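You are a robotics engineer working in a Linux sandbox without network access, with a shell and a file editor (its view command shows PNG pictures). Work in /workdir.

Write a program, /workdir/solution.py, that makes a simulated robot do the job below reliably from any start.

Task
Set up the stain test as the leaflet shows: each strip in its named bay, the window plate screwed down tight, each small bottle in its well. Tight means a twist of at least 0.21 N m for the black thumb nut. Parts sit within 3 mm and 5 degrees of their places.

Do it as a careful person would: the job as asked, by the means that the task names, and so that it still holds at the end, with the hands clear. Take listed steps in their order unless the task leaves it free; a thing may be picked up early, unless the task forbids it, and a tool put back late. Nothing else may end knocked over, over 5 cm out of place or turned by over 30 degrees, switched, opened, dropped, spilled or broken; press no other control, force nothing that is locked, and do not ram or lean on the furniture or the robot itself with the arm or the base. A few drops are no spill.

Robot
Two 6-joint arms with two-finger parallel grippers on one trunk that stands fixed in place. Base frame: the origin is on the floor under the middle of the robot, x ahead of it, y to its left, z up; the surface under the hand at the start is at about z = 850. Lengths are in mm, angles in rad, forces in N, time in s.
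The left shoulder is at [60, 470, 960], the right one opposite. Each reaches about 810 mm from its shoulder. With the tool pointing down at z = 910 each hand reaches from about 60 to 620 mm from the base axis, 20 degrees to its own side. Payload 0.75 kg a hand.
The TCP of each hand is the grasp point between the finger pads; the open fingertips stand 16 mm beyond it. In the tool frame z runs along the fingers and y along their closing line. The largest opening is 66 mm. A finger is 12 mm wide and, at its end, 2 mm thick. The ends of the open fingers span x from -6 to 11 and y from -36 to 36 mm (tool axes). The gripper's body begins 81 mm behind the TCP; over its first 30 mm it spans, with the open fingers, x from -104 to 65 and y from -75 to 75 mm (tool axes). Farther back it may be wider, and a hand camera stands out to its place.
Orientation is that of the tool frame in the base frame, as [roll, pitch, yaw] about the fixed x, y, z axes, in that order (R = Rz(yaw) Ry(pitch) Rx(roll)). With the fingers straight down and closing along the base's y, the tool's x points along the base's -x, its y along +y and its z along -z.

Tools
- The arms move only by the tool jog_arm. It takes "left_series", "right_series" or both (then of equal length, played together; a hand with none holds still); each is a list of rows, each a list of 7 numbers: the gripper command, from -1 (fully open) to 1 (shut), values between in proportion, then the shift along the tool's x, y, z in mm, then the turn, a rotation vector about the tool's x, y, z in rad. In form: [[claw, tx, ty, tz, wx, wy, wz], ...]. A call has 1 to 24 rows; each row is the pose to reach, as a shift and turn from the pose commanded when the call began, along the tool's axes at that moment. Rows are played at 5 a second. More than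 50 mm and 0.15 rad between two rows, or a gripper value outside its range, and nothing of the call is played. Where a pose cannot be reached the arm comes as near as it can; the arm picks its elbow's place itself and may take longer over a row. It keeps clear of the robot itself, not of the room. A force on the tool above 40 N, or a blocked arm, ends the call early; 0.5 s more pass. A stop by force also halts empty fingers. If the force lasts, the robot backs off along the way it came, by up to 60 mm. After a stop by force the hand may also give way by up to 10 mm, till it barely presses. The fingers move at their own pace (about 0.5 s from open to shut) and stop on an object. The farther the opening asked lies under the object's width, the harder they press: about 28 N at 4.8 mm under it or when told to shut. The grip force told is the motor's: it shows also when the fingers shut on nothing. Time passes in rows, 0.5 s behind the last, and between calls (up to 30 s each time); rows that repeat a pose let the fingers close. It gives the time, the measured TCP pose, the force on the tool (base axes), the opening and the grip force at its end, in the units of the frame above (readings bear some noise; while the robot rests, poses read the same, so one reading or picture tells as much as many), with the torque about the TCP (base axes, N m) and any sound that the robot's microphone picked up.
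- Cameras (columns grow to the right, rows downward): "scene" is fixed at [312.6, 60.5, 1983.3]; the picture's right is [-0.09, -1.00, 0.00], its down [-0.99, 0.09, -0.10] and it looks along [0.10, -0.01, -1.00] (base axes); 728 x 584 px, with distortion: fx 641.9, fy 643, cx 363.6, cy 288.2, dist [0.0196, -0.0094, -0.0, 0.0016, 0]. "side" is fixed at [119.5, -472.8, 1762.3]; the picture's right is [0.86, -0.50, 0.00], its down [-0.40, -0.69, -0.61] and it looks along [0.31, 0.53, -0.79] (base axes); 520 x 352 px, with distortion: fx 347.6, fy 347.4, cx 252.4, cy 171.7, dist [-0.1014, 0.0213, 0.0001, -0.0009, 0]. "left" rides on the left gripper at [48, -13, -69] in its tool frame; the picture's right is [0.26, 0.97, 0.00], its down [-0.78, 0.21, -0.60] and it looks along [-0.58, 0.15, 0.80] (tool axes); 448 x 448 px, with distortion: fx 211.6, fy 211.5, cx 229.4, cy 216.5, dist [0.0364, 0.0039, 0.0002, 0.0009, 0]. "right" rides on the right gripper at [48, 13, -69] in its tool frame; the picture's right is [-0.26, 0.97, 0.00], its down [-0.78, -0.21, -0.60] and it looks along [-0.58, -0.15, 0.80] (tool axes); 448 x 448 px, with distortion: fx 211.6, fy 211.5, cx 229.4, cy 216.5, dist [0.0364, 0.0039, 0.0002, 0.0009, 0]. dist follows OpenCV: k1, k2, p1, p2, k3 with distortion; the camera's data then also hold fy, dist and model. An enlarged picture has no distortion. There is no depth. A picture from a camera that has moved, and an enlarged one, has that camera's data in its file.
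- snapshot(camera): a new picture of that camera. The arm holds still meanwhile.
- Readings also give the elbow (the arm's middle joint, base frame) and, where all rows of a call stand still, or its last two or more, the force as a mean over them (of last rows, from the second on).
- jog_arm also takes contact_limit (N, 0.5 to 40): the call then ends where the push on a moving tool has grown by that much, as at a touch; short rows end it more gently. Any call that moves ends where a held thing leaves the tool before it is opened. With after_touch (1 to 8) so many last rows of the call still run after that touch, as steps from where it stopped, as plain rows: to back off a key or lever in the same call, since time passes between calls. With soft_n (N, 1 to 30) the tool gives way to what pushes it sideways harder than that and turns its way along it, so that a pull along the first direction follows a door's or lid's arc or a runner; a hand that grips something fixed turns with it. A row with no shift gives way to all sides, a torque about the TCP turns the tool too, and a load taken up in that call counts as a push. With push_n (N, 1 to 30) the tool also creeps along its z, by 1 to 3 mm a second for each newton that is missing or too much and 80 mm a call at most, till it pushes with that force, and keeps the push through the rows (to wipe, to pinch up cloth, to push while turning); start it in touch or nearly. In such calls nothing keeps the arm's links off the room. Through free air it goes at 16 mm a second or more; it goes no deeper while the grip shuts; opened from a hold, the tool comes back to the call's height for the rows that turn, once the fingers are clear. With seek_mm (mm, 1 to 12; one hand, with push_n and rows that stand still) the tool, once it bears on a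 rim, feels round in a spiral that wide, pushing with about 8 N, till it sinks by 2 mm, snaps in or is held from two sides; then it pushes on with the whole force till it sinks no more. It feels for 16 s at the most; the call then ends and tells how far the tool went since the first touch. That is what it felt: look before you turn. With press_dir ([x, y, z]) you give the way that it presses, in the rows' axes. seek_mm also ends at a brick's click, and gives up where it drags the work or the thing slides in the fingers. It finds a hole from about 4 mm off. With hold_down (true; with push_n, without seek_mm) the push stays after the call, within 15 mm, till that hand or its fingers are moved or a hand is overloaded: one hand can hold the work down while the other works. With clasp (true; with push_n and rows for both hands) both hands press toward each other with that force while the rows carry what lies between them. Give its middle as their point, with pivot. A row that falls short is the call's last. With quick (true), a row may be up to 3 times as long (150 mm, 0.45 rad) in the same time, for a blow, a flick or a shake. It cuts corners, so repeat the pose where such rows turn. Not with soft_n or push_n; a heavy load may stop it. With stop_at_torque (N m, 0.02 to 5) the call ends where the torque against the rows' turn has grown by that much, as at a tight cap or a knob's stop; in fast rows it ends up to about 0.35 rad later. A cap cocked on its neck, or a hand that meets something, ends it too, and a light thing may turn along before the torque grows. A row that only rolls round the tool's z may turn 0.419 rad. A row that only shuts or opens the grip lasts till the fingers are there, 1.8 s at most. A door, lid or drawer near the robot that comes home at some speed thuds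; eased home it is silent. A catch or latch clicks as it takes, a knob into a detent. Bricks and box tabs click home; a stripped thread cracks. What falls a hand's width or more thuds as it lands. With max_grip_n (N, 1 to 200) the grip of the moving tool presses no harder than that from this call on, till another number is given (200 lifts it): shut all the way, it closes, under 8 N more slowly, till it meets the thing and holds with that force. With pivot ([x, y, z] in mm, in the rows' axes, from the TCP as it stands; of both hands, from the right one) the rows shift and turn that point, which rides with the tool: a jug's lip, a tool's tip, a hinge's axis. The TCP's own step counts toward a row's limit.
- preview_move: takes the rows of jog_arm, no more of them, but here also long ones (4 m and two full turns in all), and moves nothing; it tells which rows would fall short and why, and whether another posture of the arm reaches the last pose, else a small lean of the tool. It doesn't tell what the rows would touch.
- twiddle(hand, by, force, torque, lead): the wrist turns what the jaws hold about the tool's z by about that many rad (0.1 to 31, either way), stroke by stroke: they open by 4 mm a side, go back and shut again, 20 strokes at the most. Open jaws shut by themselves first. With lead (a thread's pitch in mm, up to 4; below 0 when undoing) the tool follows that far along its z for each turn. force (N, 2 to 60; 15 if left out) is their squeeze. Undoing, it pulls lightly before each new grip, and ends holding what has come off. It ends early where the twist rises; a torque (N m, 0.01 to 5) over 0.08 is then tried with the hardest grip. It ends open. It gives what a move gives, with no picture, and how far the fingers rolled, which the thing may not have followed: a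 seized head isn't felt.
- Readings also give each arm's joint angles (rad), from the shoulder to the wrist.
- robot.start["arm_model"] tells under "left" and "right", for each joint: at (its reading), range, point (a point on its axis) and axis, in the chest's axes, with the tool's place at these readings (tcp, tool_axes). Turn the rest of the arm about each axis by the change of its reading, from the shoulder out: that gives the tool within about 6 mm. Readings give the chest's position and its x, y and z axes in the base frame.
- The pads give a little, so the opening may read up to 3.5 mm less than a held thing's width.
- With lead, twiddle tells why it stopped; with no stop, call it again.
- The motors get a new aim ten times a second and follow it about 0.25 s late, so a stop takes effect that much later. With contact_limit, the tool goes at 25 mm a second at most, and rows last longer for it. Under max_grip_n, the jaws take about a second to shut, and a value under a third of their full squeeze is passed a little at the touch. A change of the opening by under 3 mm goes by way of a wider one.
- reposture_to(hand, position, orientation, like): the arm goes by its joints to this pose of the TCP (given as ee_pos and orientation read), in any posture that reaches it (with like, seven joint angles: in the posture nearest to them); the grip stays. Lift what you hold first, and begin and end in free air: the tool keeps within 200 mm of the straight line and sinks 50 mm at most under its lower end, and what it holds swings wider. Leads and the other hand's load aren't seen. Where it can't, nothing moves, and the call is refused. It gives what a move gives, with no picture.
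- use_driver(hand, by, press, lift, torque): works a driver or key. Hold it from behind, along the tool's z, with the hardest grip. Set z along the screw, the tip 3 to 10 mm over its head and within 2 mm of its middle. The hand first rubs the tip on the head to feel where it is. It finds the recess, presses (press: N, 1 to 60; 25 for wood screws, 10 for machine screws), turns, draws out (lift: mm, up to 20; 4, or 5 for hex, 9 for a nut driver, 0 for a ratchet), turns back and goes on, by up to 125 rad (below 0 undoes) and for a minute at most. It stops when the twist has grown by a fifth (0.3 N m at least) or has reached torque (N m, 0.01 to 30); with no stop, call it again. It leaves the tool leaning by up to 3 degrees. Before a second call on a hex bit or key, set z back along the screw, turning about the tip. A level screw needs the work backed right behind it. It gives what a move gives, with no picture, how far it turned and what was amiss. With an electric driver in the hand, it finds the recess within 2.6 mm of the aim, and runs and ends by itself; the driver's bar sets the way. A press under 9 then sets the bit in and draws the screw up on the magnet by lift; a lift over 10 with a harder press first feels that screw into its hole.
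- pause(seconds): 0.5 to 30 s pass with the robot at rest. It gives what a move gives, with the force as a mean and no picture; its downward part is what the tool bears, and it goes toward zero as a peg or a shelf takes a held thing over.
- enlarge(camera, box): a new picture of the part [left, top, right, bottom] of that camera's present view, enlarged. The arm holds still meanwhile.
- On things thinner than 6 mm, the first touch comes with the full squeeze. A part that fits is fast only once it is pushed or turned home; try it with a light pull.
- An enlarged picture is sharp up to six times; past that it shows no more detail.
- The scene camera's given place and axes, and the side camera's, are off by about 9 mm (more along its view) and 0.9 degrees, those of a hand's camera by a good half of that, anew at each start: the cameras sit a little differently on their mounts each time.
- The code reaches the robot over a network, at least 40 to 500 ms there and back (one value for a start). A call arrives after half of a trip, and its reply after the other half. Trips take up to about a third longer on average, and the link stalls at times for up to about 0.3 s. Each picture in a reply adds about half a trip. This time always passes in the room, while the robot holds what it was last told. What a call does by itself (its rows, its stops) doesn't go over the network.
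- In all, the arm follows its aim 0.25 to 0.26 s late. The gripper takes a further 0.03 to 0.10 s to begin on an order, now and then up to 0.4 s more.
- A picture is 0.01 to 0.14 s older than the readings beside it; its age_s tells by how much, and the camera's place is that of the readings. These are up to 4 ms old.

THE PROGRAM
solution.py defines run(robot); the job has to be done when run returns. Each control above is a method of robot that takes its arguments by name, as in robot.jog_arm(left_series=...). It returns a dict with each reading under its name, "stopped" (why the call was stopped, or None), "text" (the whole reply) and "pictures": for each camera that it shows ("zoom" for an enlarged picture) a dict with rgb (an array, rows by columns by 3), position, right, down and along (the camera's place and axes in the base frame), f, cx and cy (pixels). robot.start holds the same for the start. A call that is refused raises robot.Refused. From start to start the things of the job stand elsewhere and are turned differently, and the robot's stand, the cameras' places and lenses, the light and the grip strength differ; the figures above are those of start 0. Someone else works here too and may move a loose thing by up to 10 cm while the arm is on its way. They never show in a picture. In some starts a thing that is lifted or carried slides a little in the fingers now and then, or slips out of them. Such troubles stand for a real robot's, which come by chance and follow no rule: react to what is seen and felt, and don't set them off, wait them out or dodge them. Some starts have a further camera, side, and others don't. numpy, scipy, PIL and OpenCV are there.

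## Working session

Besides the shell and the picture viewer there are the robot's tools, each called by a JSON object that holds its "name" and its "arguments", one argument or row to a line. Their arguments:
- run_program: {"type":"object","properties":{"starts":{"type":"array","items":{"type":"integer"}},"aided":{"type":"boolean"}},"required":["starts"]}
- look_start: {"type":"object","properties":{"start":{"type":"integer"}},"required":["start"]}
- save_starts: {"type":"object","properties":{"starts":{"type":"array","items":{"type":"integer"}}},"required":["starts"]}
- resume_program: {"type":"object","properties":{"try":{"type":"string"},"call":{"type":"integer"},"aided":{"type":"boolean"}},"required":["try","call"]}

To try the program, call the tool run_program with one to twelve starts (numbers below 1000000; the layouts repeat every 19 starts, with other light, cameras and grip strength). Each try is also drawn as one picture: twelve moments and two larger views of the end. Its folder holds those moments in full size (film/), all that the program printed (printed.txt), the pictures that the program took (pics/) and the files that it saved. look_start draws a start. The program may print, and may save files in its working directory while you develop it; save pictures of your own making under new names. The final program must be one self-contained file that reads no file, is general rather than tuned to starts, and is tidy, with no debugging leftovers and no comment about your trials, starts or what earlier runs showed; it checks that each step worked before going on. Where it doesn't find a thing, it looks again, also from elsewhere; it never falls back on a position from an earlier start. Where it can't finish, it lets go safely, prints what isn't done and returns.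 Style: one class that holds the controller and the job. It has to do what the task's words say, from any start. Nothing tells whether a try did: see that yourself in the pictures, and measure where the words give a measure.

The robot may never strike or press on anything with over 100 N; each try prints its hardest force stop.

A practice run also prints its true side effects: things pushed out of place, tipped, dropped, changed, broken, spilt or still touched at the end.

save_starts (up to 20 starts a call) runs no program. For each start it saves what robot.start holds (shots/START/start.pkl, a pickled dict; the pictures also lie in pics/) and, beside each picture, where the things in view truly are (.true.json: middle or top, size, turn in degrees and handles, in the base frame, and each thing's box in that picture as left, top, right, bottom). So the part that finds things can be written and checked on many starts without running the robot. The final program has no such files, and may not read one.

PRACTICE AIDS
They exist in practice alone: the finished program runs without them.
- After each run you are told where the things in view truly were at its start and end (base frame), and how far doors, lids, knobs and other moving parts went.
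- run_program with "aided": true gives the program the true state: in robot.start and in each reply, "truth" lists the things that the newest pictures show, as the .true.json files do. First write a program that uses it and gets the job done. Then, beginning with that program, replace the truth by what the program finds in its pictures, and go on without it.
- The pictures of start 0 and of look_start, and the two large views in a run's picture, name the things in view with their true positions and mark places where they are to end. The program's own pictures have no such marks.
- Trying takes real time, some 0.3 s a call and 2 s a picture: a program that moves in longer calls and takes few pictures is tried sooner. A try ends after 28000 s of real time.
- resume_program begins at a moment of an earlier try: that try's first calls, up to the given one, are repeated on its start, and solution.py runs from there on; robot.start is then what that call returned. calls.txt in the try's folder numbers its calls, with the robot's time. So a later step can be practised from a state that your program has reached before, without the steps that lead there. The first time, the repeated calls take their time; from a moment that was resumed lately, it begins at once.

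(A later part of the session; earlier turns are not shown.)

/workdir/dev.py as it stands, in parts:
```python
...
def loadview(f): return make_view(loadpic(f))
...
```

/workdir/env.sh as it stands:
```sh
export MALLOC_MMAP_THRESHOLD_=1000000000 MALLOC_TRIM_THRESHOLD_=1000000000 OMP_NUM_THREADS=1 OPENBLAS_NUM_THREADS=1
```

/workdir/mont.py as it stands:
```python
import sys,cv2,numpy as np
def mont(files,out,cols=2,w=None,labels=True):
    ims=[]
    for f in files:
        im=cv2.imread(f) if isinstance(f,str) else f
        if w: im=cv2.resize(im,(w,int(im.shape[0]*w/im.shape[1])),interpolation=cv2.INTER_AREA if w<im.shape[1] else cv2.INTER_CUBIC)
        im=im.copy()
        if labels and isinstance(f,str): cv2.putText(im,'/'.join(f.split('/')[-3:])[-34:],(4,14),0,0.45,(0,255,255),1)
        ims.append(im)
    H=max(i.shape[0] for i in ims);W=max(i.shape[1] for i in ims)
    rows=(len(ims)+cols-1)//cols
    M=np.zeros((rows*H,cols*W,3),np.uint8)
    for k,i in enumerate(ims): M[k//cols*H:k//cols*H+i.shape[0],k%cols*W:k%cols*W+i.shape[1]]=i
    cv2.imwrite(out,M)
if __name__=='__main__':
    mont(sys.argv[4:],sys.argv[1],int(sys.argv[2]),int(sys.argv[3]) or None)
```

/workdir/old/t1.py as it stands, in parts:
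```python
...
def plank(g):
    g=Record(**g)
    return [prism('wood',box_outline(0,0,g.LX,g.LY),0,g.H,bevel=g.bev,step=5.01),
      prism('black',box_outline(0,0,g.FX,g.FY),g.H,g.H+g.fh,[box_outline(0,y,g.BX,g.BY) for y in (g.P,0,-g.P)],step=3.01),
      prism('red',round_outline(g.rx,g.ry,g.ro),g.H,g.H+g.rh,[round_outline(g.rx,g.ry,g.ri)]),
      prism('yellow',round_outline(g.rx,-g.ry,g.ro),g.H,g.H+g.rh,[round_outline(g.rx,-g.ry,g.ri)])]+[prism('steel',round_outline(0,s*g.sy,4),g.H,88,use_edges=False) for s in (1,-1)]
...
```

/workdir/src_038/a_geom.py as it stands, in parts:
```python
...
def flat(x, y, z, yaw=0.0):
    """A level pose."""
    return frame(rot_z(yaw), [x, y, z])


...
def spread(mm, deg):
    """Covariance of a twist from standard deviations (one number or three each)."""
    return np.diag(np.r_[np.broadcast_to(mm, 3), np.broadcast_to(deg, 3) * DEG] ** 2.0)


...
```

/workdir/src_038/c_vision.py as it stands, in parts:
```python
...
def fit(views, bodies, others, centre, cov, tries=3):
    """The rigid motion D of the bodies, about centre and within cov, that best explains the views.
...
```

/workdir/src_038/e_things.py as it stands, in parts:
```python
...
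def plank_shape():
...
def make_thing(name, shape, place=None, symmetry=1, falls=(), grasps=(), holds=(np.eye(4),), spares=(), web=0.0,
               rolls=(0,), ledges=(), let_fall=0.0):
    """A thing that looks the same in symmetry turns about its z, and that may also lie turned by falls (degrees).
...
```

{"name": "run_program", "arguments": {
  "starts": [1000,1001,1002,1003,1004,1005,1006,1007,1008,1009,1010,1011]
}}

```text
start 1000: the program ran to its end; ended at 1335 s after 783 calls; force stops 0; side effects: none; picture: runs/038_start1000/film.png
truly, at the start (base frame, mm): plastic test strip middle [317.0, 462.0, 862.0], turned -77.0 degrees; pine test strip middle [558.0, 422.0, 862.0], turned -105.0 degrees; composite test strip middle [319.0, 331.0, 862.0], turned -78.0 degrees; window plate middle [310.0, -19.0, 868.0], turned -92.0 degrees; small ketchup bottle middle [322.0, -210.0, 920.0], turned 148.0 degrees; small mustard bottle middle [378.0, -329.0, 920.0], turned 96.0 degrees; black thumb nut middle [424.0, -258.0, 859.0], turned -75.0 degrees; black thumb nut middle [291.0, -297.0, 859.0], turned -50.0 degrees; plate rest middle [310.0, -19.0, 857.0], turned -92.0 degrees; stain test plank middle [460.0, 40.0, 894.0], turned -90.0 degrees; stain test leaflet middle [653.0, 13.0, 983.0], turned -92.0 degrees
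truly, at the end (base frame, mm): plastic test strip middle [459.0, 115.0, 903.0], turned -90.0 degrees; pine test strip middle [458.0, 39.0, 903.0], turned -91.0 degrees; composite test strip middle [458.0, -35.0, 903.0], turned 90.0 degrees; window plate middle [458.0, 40.0, 920.0], turned -90.0 degrees; small ketchup bottle middle [478.0, 224.0, 961.0], turned -167.0 degrees; small mustard bottle middle [476.0, -146.0, 961.0], turned 95.0 degrees; black thumb nut middle [457.0, -86.0, 933.0], turned 8.0 degrees; black thumb nut middle [459.0, 164.0, 933.0], turned -157.0 degrees; plate rest middle [310.0, -19.0, 857.0], turned -92.0 degrees
Trying again: the pine strip has slipped out of the fingers.
The stain test is set up.

start 1001: the program ran to its end; ended at 1168 s after 700 calls; force stops 0; side effects: none; picture: runs/038_start1001/film.png
truly, at the start (base frame, mm): plastic test strip middle [581.0, 383.0, 862.0], turned -44.0 degrees; pine test strip middle [344.0, 423.0, 862.0], turned -72.0 degrees; composite test strip middle [322.0, 294.0, 862.0], turned -13.0 degrees; window plate middle [317.0, -71.0, 868.0], turned -100.0 degrees; small ketchup bottle middle [336.0, -407.0, 920.0], turned 157.0 degrees; small mustard bottle middle [315.0, -328.0, 920.0], turned 6.0 degrees; black thumb nut middle [465.0, -286.0, 859.0], turned 103.0 degrees; black thumb nut middle [509.0, -218.0, 859.0], turned -14.0 degrees; plate rest middle [317.0, -71.0, 857.0], turned -100.0 degrees; stain test plank middle [460.0, 40.0, 894.0], turned -90.0 degrees; stain test leaflet middle [656.0, 15.0, 983.0], turned -87.0 degrees
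truly, at the end (base frame, mm): plastic test strip middle [460.0, 114.0, 903.0], turned -90.0 degrees; pine test strip middle [459.0, 39.0, 903.0], turned 90.0 degrees; composite test strip middle [458.0, -36.0, 903.0], turned -90.0 degrees; window plate middle [458.0, 39.0, 920.0], turned -90.0 degrees; small ketchup bottle middle [480.0, 224.0, 961.0], turned -146.0 degrees; small mustard bottle middle [476.0, -147.0, 961.0], turned 4.0 degrees; black thumb nut middle [460.0, 164.0, 933.0], turned 152.0 degrees; black thumb nut middle [458.0, -86.0, 933.0], turned -55.0 degrees; plate rest middle [316.0, -71.0, 857.0], turned -101.0 degrees
Trying again: the window plate has slipped out of the fingers.
Trying again: the plate rest has slipped out of the fingers.
The stain test is set up.

start 1002: the program ran to its end; ended at 1254 s after 685 calls; force stops 0; side effects: none; picture: runs/038_start1002/film.png
truly, at the start (base frame, mm): plastic test strip middle [497.0, 297.0, 862.0], turned -124.0 degrees; pine test strip middle [360.0, 369.0, 862.0], turned -114.0 degrees; composite test strip middle [321.0, 234.0, 862.0], turned -21.0 degrees; window plate middle [333.0, 2.0, 868.0], turned -90.0 degrees; small ketchup bottle middle [566.0, -322.0, 920.0], turned 45.0 degrees; small mustard bottle middle [423.0, -313.0, 920.0], turned 131.0 degrees; black thumb nut middle [318.0, -316.0, 859.0], turned -103.0 degrees; black thumb nut middle [303.0, -385.0, 859.0], turned 68.0 degrees; plate rest middle [333.0, 2.0, 857.0], turned -90.0 degrees; stain test plank middle [460.0, -10.0, 894.0], turned -90.0 degrees; stain test leaflet middle [653.0, 17.0, 983.0], turned -92.0 degrees
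truly, at the end (base frame, mm): plastic test strip middle [460.0, 66.0, 903.0], turned -90.0 degrees; pine test strip middle [459.0, -9.0, 903.0], turned 90.0 degrees; composite test strip middle [459.0, -83.0, 903.0], turned -90.0 degrees; window plate middle [459.0, -9.0, 920.0], turned -90.0 degrees; small ketchup bottle middle [479.0, 176.0, 961.0], turned 116.0 degrees; small mustard bottle middle [478.0, -195.0, 961.0], turned 129.0 degrees; black thumb nut middle [459.0, -134.0, 933.0], turned 113.0 degrees; black thumb nut middle [459.0, 116.0, 933.0], turned -132.0 degrees
Trying again: the thumb nut is not where it was.
The stain test is set up.

start 1003: the program ran to its end; ended at 1217 s after 727 calls; force stops 0; side effects: none; picture: runs/038_start1003/film.png
truly, at the start (base frame, mm): plastic test strip middle [600.0, 331.0, 862.0], turned -26.0 degrees; pine test strip middle [334.0, 506.0, 862.0], turned 15.0 degrees; composite test strip middle [436.0, 424.0, 862.0], turned -17.0 degrees; window plate middle [313.0, 195.0, 868.0], turned -84.0 degrees; small ketchup bottle middle [538.0, -317.0, 920.0], turned 78.0 degrees; small mustard bottle middle [310.0, -148.0, 920.0], turned 139.0 degrees; black thumb nut middle [350.0, -228.0, 859.0], turned -93.0 degrees; black thumb nut middle [441.0, -249.0, 859.0], turned -126.0 degrees; plate rest middle [313.0, 195.0, 857.0], turned -84.0 degrees; stain test plank middle [460.0, 90.0, 894.0], turned -90.0 degrees; stain test leaflet middle [657.0, -21.0, 983.0], turned -90.0 degrees
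truly, at the end (base frame, mm): plastic test strip middle [492.0, 164.0, 903.0], turned -90.0 degrees; pine test strip middle [492.0, 89.0, 903.0], turned -90.0 degrees; composite test strip middle [492.0, 15.0, 903.0], turned -90.0 degrees; window plate middle [492.0, 90.0, 920.0], turned -90.0 degrees; small ketchup bottle middle [513.0, 274.0, 961.0], turned 153.0 degrees; small mustard bottle middle [512.0, -95.0, 961.0], turned 139.0 degrees; black thumb nut middle [492.0, 214.0, 933.0], turned 72.0 degrees; black thumb nut middle [492.0, -36.0, 933.0], turned -169.0 degrees; plate rest middle [313.0, 195.0, 857.0], turned -84.0 degrees
Trying again: the pine strip is not where it was.
Trying again: the plank is not where it was.
The stain test is set up.

start 1004: the program ran to its end; ended at 1292 s after 747 calls; force stops 0; side effects: none; picture: runs/038_start1004/film.png
truly, at the start (base frame, mm): plastic test strip middle [645.0, 322.0, 862.0], turned -17.0 degrees; pine test strip middle [498.0, 296.0, 862.0], turned 27.0 degrees; composite test strip middle [526.0, 402.0, 862.0], turned -96.0 degrees; window plate middle [350.0, -40.0, 868.0], turned -99.0 degrees; small ketchup bottle middle [397.0, -361.0, 920.0], turned 166.0 degrees; small mustard bottle middle [516.0, -343.0, 920.0], turned -98.0 degrees; black thumb nut middle [577.0, -333.0, 859.0], turned 10.0 degrees; black thumb nut middle [366.0, -296.0, 859.0], turned 24.0 degrees; plate rest middle [350.0, -40.0, 857.0], turned -99.0 degrees; stain test plank middle [510.0, -10.0, 894.0], turned -90.0 degrees
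truly, at the end (base frame, mm): plastic test strip middle [505.0, 64.0, 903.0], turned -89.0 degrees; pine test strip middle [507.0, -11.0, 903.0], turned 91.0 degrees; composite test strip middle [509.0, -85.0, 903.0], turned 91.0 degrees; window plate middle [507.0, -10.0, 920.0], turned -88.0 degrees; small ketchup bottle middle [523.0, 174.0, 961.0], turned -117.0 degrees; small mustard bottle middle [531.0, -194.0, 961.0], turned -82.0 degrees; black thumb nut middle [510.0, -136.0, 933.0], turned -120.0 degrees; black thumb nut middle [504.0, 114.0, 933.0], turned -60.0 degrees
Trying again: the pine strip is not where it was.
Trying again: the window plate has slipped out of the fingers.
The stain test is set up.

start 1005: the program ran to its end; ended at 1320 s after 815 calls; force stops 0; side effects: none; picture: runs/038_start1005/film.png
truly, at the start (base frame, mm): plastic test strip middle [681.0, 258.0, 862.0], turned -107.0 degrees; pine test strip middle [626.0, 386.0, 862.0], turned 95.0 degrees; composite test strip middle [415.0, 332.0, 862.0], turned 92.0 degrees; window plate middle [340.0, 20.0, 868.0], turned -96.0 degrees; small ketchup bottle middle [519.0, -471.0, 920.0], turned -172.0 degrees; small mustard bottle middle [453.0, -357.0, 920.0], turned 32.0 degrees; black thumb nut middle [394.0, -194.0, 859.0], turned 54.0 degrees; black thumb nut middle [533.0, -332.0, 859.0], turned -69.0 degrees; plate rest middle [340.0, 20.0, 857.0], turned -96.0 degrees; stain test plank middle [510.0, -10.0, 894.0], turned -90.0 degrees
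truly, at the end (base frame, mm): plastic test strip middle [508.0, 64.0, 903.0], turned -90.0 degrees; pine test strip middle [508.0, -11.0, 903.0], turned 90.0 degrees; composite test strip middle [507.0, -86.0, 903.0], turned -90.0 degrees; window plate middle [508.0, -11.0, 920.0], turned -90.0 degrees; small ketchup bottle middle [529.0, 174.0, 961.0], turned -83.0 degrees; small mustard bottle middle [527.0, -195.0, 961.0], turned 32.0 degrees; black thumb nut middle [507.0, -136.0, 933.0], turned 54.0 degrees; black thumb nut middle [508.0, 114.0, 933.0], turned 31.0 degrees; plate rest middle [339.0, 20.0, 857.0], turned -96.0 degrees
The stain test is set up.

start 1006: the program ran to its end; ended at 1245 s after 791 calls; force stops 0; side effects: none; picture: runs/038_start1006/film.png
truly, at the start (base frame, mm): plastic test strip middle [481.0, 343.0, 862.0], turned 77.0 degrees; pine test strip middle [489.0, 455.0, 862.0], turned -135.0 degrees; composite test strip middle [352.0, 370.0, 862.0], turned -106.0 degrees; window plate middle [333.0, 76.0, 868.0], turned -88.0 degrees; small ketchup bottle middle [430.0, -300.0, 920.0], turned 127.0 degrees; small mustard bottle middle [392.0, -430.0, 920.0], turned -163.0 degrees; black thumb nut middle [355.0, -186.0, 859.0], turned 24.0 degrees; black thumb nut middle [676.0, -195.0, 859.0], turned 104.0 degrees; plate rest middle [333.0, 76.0, 857.0], turned -88.0 degrees; stain test plank middle [510.0, 40.0, 894.0], turned -90.0 degrees; stain test leaflet middle [717.0, 61.0, 983.0], turned -93.0 degrees
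truly, at the end (base frame, mm): plastic test strip middle [508.0, 116.0, 903.0], turned 91.0 degrees; pine test strip middle [509.0, 41.0, 903.0], turned 91.0 degrees; composite test strip middle [511.0, -33.0, 903.0], turned 91.0 degrees; window plate middle [509.0, 41.0, 920.0], turned -89.0 degrees; small ketchup bottle middle [525.0, 227.0, 961.0], turned -172.0 degrees; small mustard bottle middle [532.0, -143.0, 961.0], turned -133.0 degrees; black thumb nut middle [511.0, -84.0, 933.0], turned -16.0 degrees; black thumb nut middle [506.0, 166.0, 933.0], turned 44.0 degrees; plate rest middle [333.0, 77.0, 857.0], turned -88.0 degrees
Trying again: the plastic strip has slipped out of the fingers.
The stain test is set up.

start 1007: the program ran to its end; ended at 355 s after 140 calls; force stops 0; side effects: none; picture: runs/038_start1007/film.png
truly, at the start (base frame, mm): plastic test strip middle [580.0, 423.0, 862.0], turned -124.0 degrees; pine test strip middle [407.0, 451.0, 862.0], turned -84.0 degrees; composite test strip middle [389.0, 341.0, 862.0], turned 129.0 degrees; window plate middle [342.0, 66.0, 868.0], turned -83.0 degrees; small ketchup bottle middle [468.0, -279.0, 920.0], turned -45.0 degrees; small mustard bottle middle [354.0, -303.0, 920.0], turned -33.0 degrees; black thumb nut middle [388.0, -165.0, 859.0], turned 173.0 degrees; black thumb nut middle [632.0, -309.0, 859.0], turned -60.0 degrees; plate rest middle [342.0, 66.0, 857.0], turned -83.0 degrees; stain test plank middle [510.0, 40.0, 894.0], turned -90.0 degrees; stain test leaflet middle [711.0, 94.0, 983.0], turned -92.0 degrees
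truly, at the end (base frame, mm): plastic test strip middle [636.0, 430.0, 862.0], turned -122.0 degrees; pine test strip middle [407.0, 451.0, 862.0], turned -84.0 degrees; composite test strip middle [389.0, 341.0, 862.0], turned 129.0 degrees; window plate middle [342.0, 66.0, 868.0], turned -83.0 degrees; small ketchup bottle middle [468.0, -279.0, 920.0], turned -45.0 degrees; small mustard bottle middle [354.0, -303.0, 920.0], turned -33.0 degrees; black thumb nut middle [388.0, -165.0, 859.0], turned 173.0 degrees; black thumb nut middle [632.0, -309.0, 859.0], turned -60.0 degrees; plate rest middle [342.0, 66.0, 857.0], turned -83.0 degrees
Trying again: the plastic strip is not where it was.
Trying again: the side camera does not show the plank.
Trying again: the side camera does not show the plank.
Trying again: the side camera does not show the plank.
Trying again: the side camera does not show the plank.
Trying again: the side camera does not show the plank.
Trying again: the side camera does not show the plank.
Giving up: the side camera does not show the plank.
Not done: the plastic strip is not in its place.
Not done: the pine strip is not in its place.
Not done: the composite strip is not in its place.
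Not done: the window plate is not in its place.
Not done: a thumb nut is not on its stud.
Not done: a thumb nut is not on its stud.
Not done: the window plate is not screwed down tight.
Not done: the ketchup bottle is not in its place.
Not done: the mustard bottle is not in its place.

start 1008: the program ran to its end; ended at 1217 s after 771 calls; force stops 0; side effects: none; picture: runs/038_start1008/film.png
truly, at the start (base frame, mm): plastic test strip middle [591.0, 269.0, 862.0], turned 103.0 degrees; pine test strip middle [382.0, 322.0, 862.0], turned 23.0 degrees; composite test strip middle [356.0, 190.0, 862.0], turned 138.0 degrees; window plate middle [366.0, -35.0, 868.0], turned -84.0 degrees; small ketchup bottle middle [437.0, -326.0, 920.0], turned 19.0 degrees; small mustard bottle middle [559.0, -532.0, 920.0], turned 138.0 degrees; black thumb nut middle [371.0, -226.0, 859.0], turned -166.0 degrees; black thumb nut middle [452.0, -429.0, 859.0], turned 100.0 degrees; plate rest middle [366.0, -35.0, 857.0], turned -84.0 degrees; stain test plank middle [510.0, -60.0, 894.0], turned -90.0 degrees; stain test leaflet middle [714.0, -75.0, 983.0], turned -87.0 degrees
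truly, at the end (base frame, mm): plastic test strip middle [510.0, 15.0, 903.0], turned 90.0 degrees; pine test strip middle [510.0, -59.0, 903.0], turned -90.0 degrees; composite test strip middle [509.0, -135.0, 903.0], turned 90.0 degrees; window plate middle [510.0, -59.0, 920.0], turned -90.0 degrees; small ketchup bottle middle [530.0, 125.0, 961.0], turned 94.0 degrees; small mustard bottle middle [530.0, -245.0, 961.0], turned -177.0 degrees; black thumb nut middle [510.0, -185.0, 933.0], turned 13.0 degrees; black thumb nut middle [510.0, 65.0, 933.0], turned 73.0 degrees
The stain test is set up.

start 1009: the program ran to its end; ended at 1268 s after 861 calls; force stops 0; side effects: none; picture: runs/038_start1009/film.png
truly, at the start (base frame, mm): plastic test strip middle [627.0, 327.0, 862.0], turned -40.0 degrees; pine test strip middle [503.0, 278.0, 862.0], turned -13.0 degrees; composite test strip middle [354.0, 318.0, 862.0], turned 20.0 degrees; window plate middle [372.0, -89.0, 868.0], turned -92.0 degrees; small ketchup bottle middle [627.0, -380.0, 920.0], turned -147.0 degrees; small mustard bottle middle [542.0, -344.0, 920.0], turned -22.0 degrees; black thumb nut middle [432.0, -482.0, 859.0], turned -115.0 degrees; black thumb nut middle [525.0, -424.0, 859.0], turned 159.0 degrees; plate rest middle [372.0, -89.0, 857.0], turned -92.0 degrees; stain test plank middle [510.0, -60.0, 894.0], turned -90.0 degrees
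truly, at the end (base frame, mm): plastic test strip middle [511.0, 16.0, 903.0], turned -91.0 degrees; pine test strip middle [510.0, -58.0, 903.0], turned -91.0 degrees; composite test strip middle [509.0, -133.0, 903.0], turned -91.0 degrees; window plate middle [510.0, -59.0, 920.0], turned -90.0 degrees; small ketchup bottle middle [531.0, 126.0, 961.0], turned -74.0 degrees; small mustard bottle middle [527.0, -244.0, 961.0], turned -8.0 degrees; black thumb nut middle [512.0, 66.0, 933.0], turned -80.0 degrees; black thumb nut middle [508.0, -184.0, 933.0], turned 141.0 degrees; plate rest middle [371.0, -88.0, 857.0], turned -91.0 degrees
The stain test is set up.

start 1010: the program ran to its end; ended at 1467 s after 798 calls; force stops 0; side effects: none; picture: runs/038_start1010/film.png
truly, at the start (base frame, mm): plastic test strip middle [514.0, 343.0, 862.0], turned -136.0 degrees; pine test strip middle [375.0, 372.0, 862.0], turned -85.0 degrees; composite test strip middle [332.0, 256.0, 862.0], turned 8.0 degrees; window plate middle [355.0, 25.0, 868.0], turned -95.0 degrees; small ketchup bottle middle [398.0, -330.0, 920.0], turned -179.0 degrees; small mustard bottle middle [402.0, -419.0, 920.0], turned 85.0 degrees; black thumb nut middle [323.0, -316.0, 859.0], turned -103.0 degrees; black thumb nut middle [535.0, -265.0, 859.0], turned -50.0 degrees; plate rest middle [355.0, 25.0, 857.0], turned -95.0 degrees; stain test plank middle [510.0, 40.0, 894.0], turned -90.0 degrees
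truly, at the end (base frame, mm): plastic test strip middle [511.0, 116.0, 903.0], turned -89.0 degrees; pine test strip middle [511.0, 41.0, 903.0], turned 91.0 degrees; composite test strip middle [512.0, -33.0, 903.0], turned -89.0 degrees; window plate middle [511.0, 42.0, 920.0], turned -89.0 degrees; small ketchup bottle middle [528.0, 227.0, 961.0], turned 108.0 degrees; small mustard bottle middle [532.0, -143.0, 961.0], turned 100.0 degrees; black thumb nut middle [510.0, 166.0, 933.0], turned 39.0 degrees; black thumb nut middle [512.0, -84.0, 933.0], turned -61.0 degrees
Trying again: the plastic strip is not where it was.
The stain test is set up.

start 1011: the program ran to its end; ended at 1261 s after 689 calls; force stops 0; side effects: none; picture: runs/038_start1011/film.png
truly, at the start (base frame, mm): plastic test strip middle [595.0, 280.0, 862.0], turned 165.0 degrees; pine test strip middle [486.0, 255.0, 862.0], turned -116.0 degrees; composite test strip middle [319.0, 263.0, 862.0], turned -138.0 degrees; window plate middle [311.0, 5.0, 868.0], turned -82.0 degrees; small ketchup bottle middle [398.0, -323.0, 920.0], turned -173.0 degrees; small mustard bottle middle [535.0, -491.0, 920.0], turned -139.0 degrees; black thumb nut middle [319.0, -309.0, 859.0], turned -124.0 degrees; black thumb nut middle [293.0, -459.0, 859.0], turned 134.0 degrees; plate rest middle [311.0, 5.0, 857.0], turned -82.0 degrees; stain test plank middle [460.0, -60.0, 894.0], turned -90.0 degrees; stain test leaflet middle [665.0, -111.0, 983.0], turned -94.0 degrees
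truly, at the end (base frame, mm): plastic test strip middle [457.0, 15.0, 903.0], turned 90.0 degrees; pine test strip middle [457.0, -59.0, 903.0], turned 90.0 degrees; composite test strip middle [458.0, -134.0, 903.0], turned 90.0 degrees; window plate middle [457.0, -60.0, 920.0], turned -89.0 degrees; small ketchup bottle middle [475.0, 126.0, 961.0], turned -114.0 degrees; small mustard bottle middle [478.0, -245.0, 961.0], turned -110.0 degrees; black thumb nut middle [458.0, -184.0, 933.0], turned 84.0 degrees; black thumb nut middle [456.0, 66.0, 933.0], turned -141.0 degrees; plate rest middle [310.0, 5.0, 857.0], turned -82.0 degrees
The stain test is set up.
```

```bash
cd /workdir; . ./env.sh; ls runs/038_start1007/pics | grep png | tr '\n' ' ' | cut -c1-900; echo; S=$(ls runs/038_start1007/pics/*scene.png); echo $S | wc -w; rm -f v/a.png; python mont.py v/a.png 2 640 $(ls runs/038_start1007/pics/*scene.png | sed -n 4p) $(ls runs/038_start1007/pics/*side.png | sed -n 2p)
```

```text
000_left.png 000_right.png 000_scene.png 000_side.png 009_scene.png 015_left.png 016_left.png 019_left.png 023_left.png 031_right.png 032_right.png 035_right.png 039_right.png 043_scene.png 048_left.png 053_left.png 063_scene.png 068_left.png 072_left.png 077_side.png 080_scene.png 085_left.png 088_left.png 093_side.png 096_scene.png 101_left.png 104_left.png 109_side.png 112_scene.png 116_left.png 120_left.png 125_side.png 128_scene.png 132_left.png 136_left.png 140_side.png 143_scene.png 147_left.png 150_left.png 155_side.png 158_scene.png 162_left.png 165_left.png 170_side.png 

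10
```

View /workdir/v/a.png

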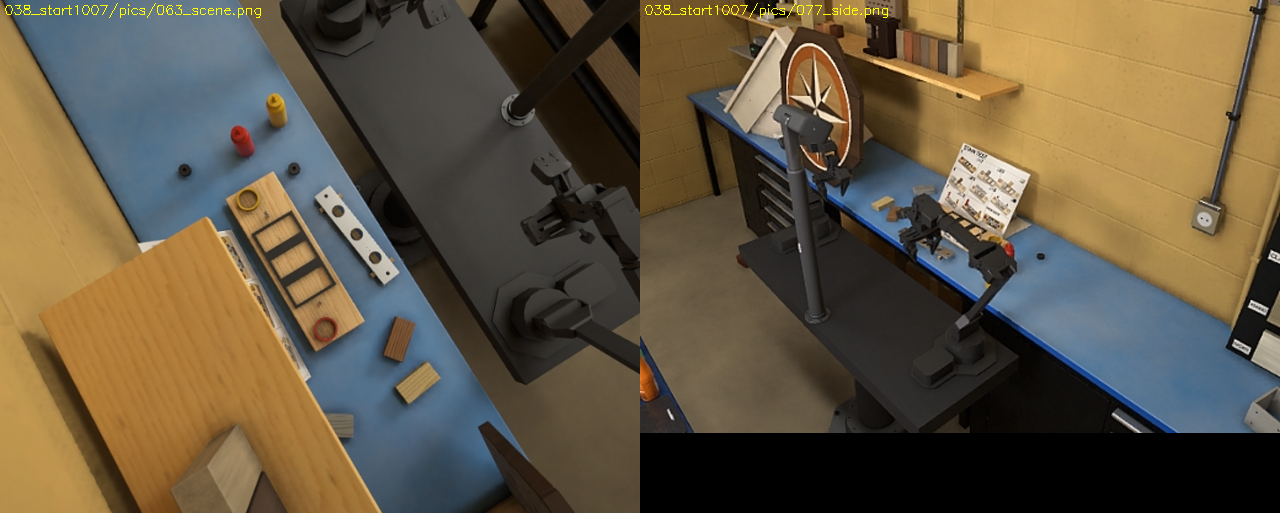

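```bash
cd /workdir; . ./env.sh; cat > t31.py <<'EOF'
from dev import *
import sys
d='runs/%s'%sys.argv[1]; plank=make_thing('plank',plank_shape()); P=None
for f in sorted(glob.glob(d+'/pics/*_scene.png'),key=lambda f:int(os.path.basename(f).split('_')[0]))[1:]:
    v=loadview(f)
    if P is None: P=flat(*map(float,sys.argv[2:4]),850)
    best=max((fit([v],[(plank.shape,P@flat(dx,0,0))],[],P[:3,3],spread([12,12,10],[.7,.7,3])) for dx in (0,)),key=lambda r:r.share)
    P=best.D@P; print(os.path.basename(f),P[:3,3].round(),round(best.share,2),end=' | ')
EOF
python t31.py 038_start1003 460 90; echo; ls runs/038_start1001/pics/*scene.png | xargs -n1 basename | tr '\n' ' '
```

```text
009_scene.png [462.  81. 846.] 0.99 | 043_scene.png [462.  81. 846.] 0.99 | 085_scene.png [462.  81. 847.] 0.89 | 086_scene.png [462.  81. 847.] 0.89 | 101_scene.png [462.  81. 848.] 0.89 | 155_scene.png [462.  82. 846.] 0.86 | 156_scene.png [462.  82. 846.] 0.86 | 195_scene.png [463.  82. 845.] 0.88 | 196_scene.png [463.  82. 845.] 0.88 | 268_scene.png [496.  81. 845.] 0.76 | 269_scene.png [496.  82. 844.] 0.76 | 270_scene.png [496.  82. 844.] 0.77 | 308_scene.png [496.  81. 844.] 0.76 | 309_scene.png [496.  81. 844.] 0.76 | 310_scene.png [496.  81. 844.] 0.77 | 343_scene.png [496.  81. 845.] 0.77 | 379_scene.png [496.  81. 845.] 0.77 | 380_scene.png [496.  81. 846.] 0.77 | 678_scene.png [494.  80. 846.] 0.75 | 710_scene.png [494.  80. 846.] 0.76 | 742_scene.png [494.  80. 848.] 0.72 | 743_scene.png [494.  80. 849.] 0.72 | 782_scene.png [494.  80. 849.] 0.71 | 
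000_scene.png 009_scene.png 043_scene.png 083_scene.png 084_scene.png 138_scene.png 139_scene.png 188_scene.png 189_scene.png 214_scene.png 262_scene.png 263_scene.png 264_scene.png 299_scene.png 300_scene.png 301_scene.png 330_scene.png 364_scene.png 365_scene.png 601_scene.png 635_scene.png 666_scene.png 667_scene.png 704_scene.png 705_scene.png 726_scene.png 753_scene.png 
```

```bash
cd /workdir; . ./env.sh; ls runs/038_start1003/pics/*.png | xargs -n1 basename | awk -F_ '$1>=196 && $1<=268' | tr '\n' ' '; rm -f v/a.png; python mont.py v/a.png 5 260 $(ls runs/038_start1003/pics/*.png | awk -F/ '{n=$4+0} n>=196 && n<=268' | head -15)
```

```text
196_scene.png 199_left.png 203_left.png 205_left.png 211_left.png 214_left.png 217_left.png 219_left.png 221_left.png 234_left.png 241_left.png 244_left.png 246_left.png 248_left.png 258_left.png 265_left.png 268_scene.png 
```

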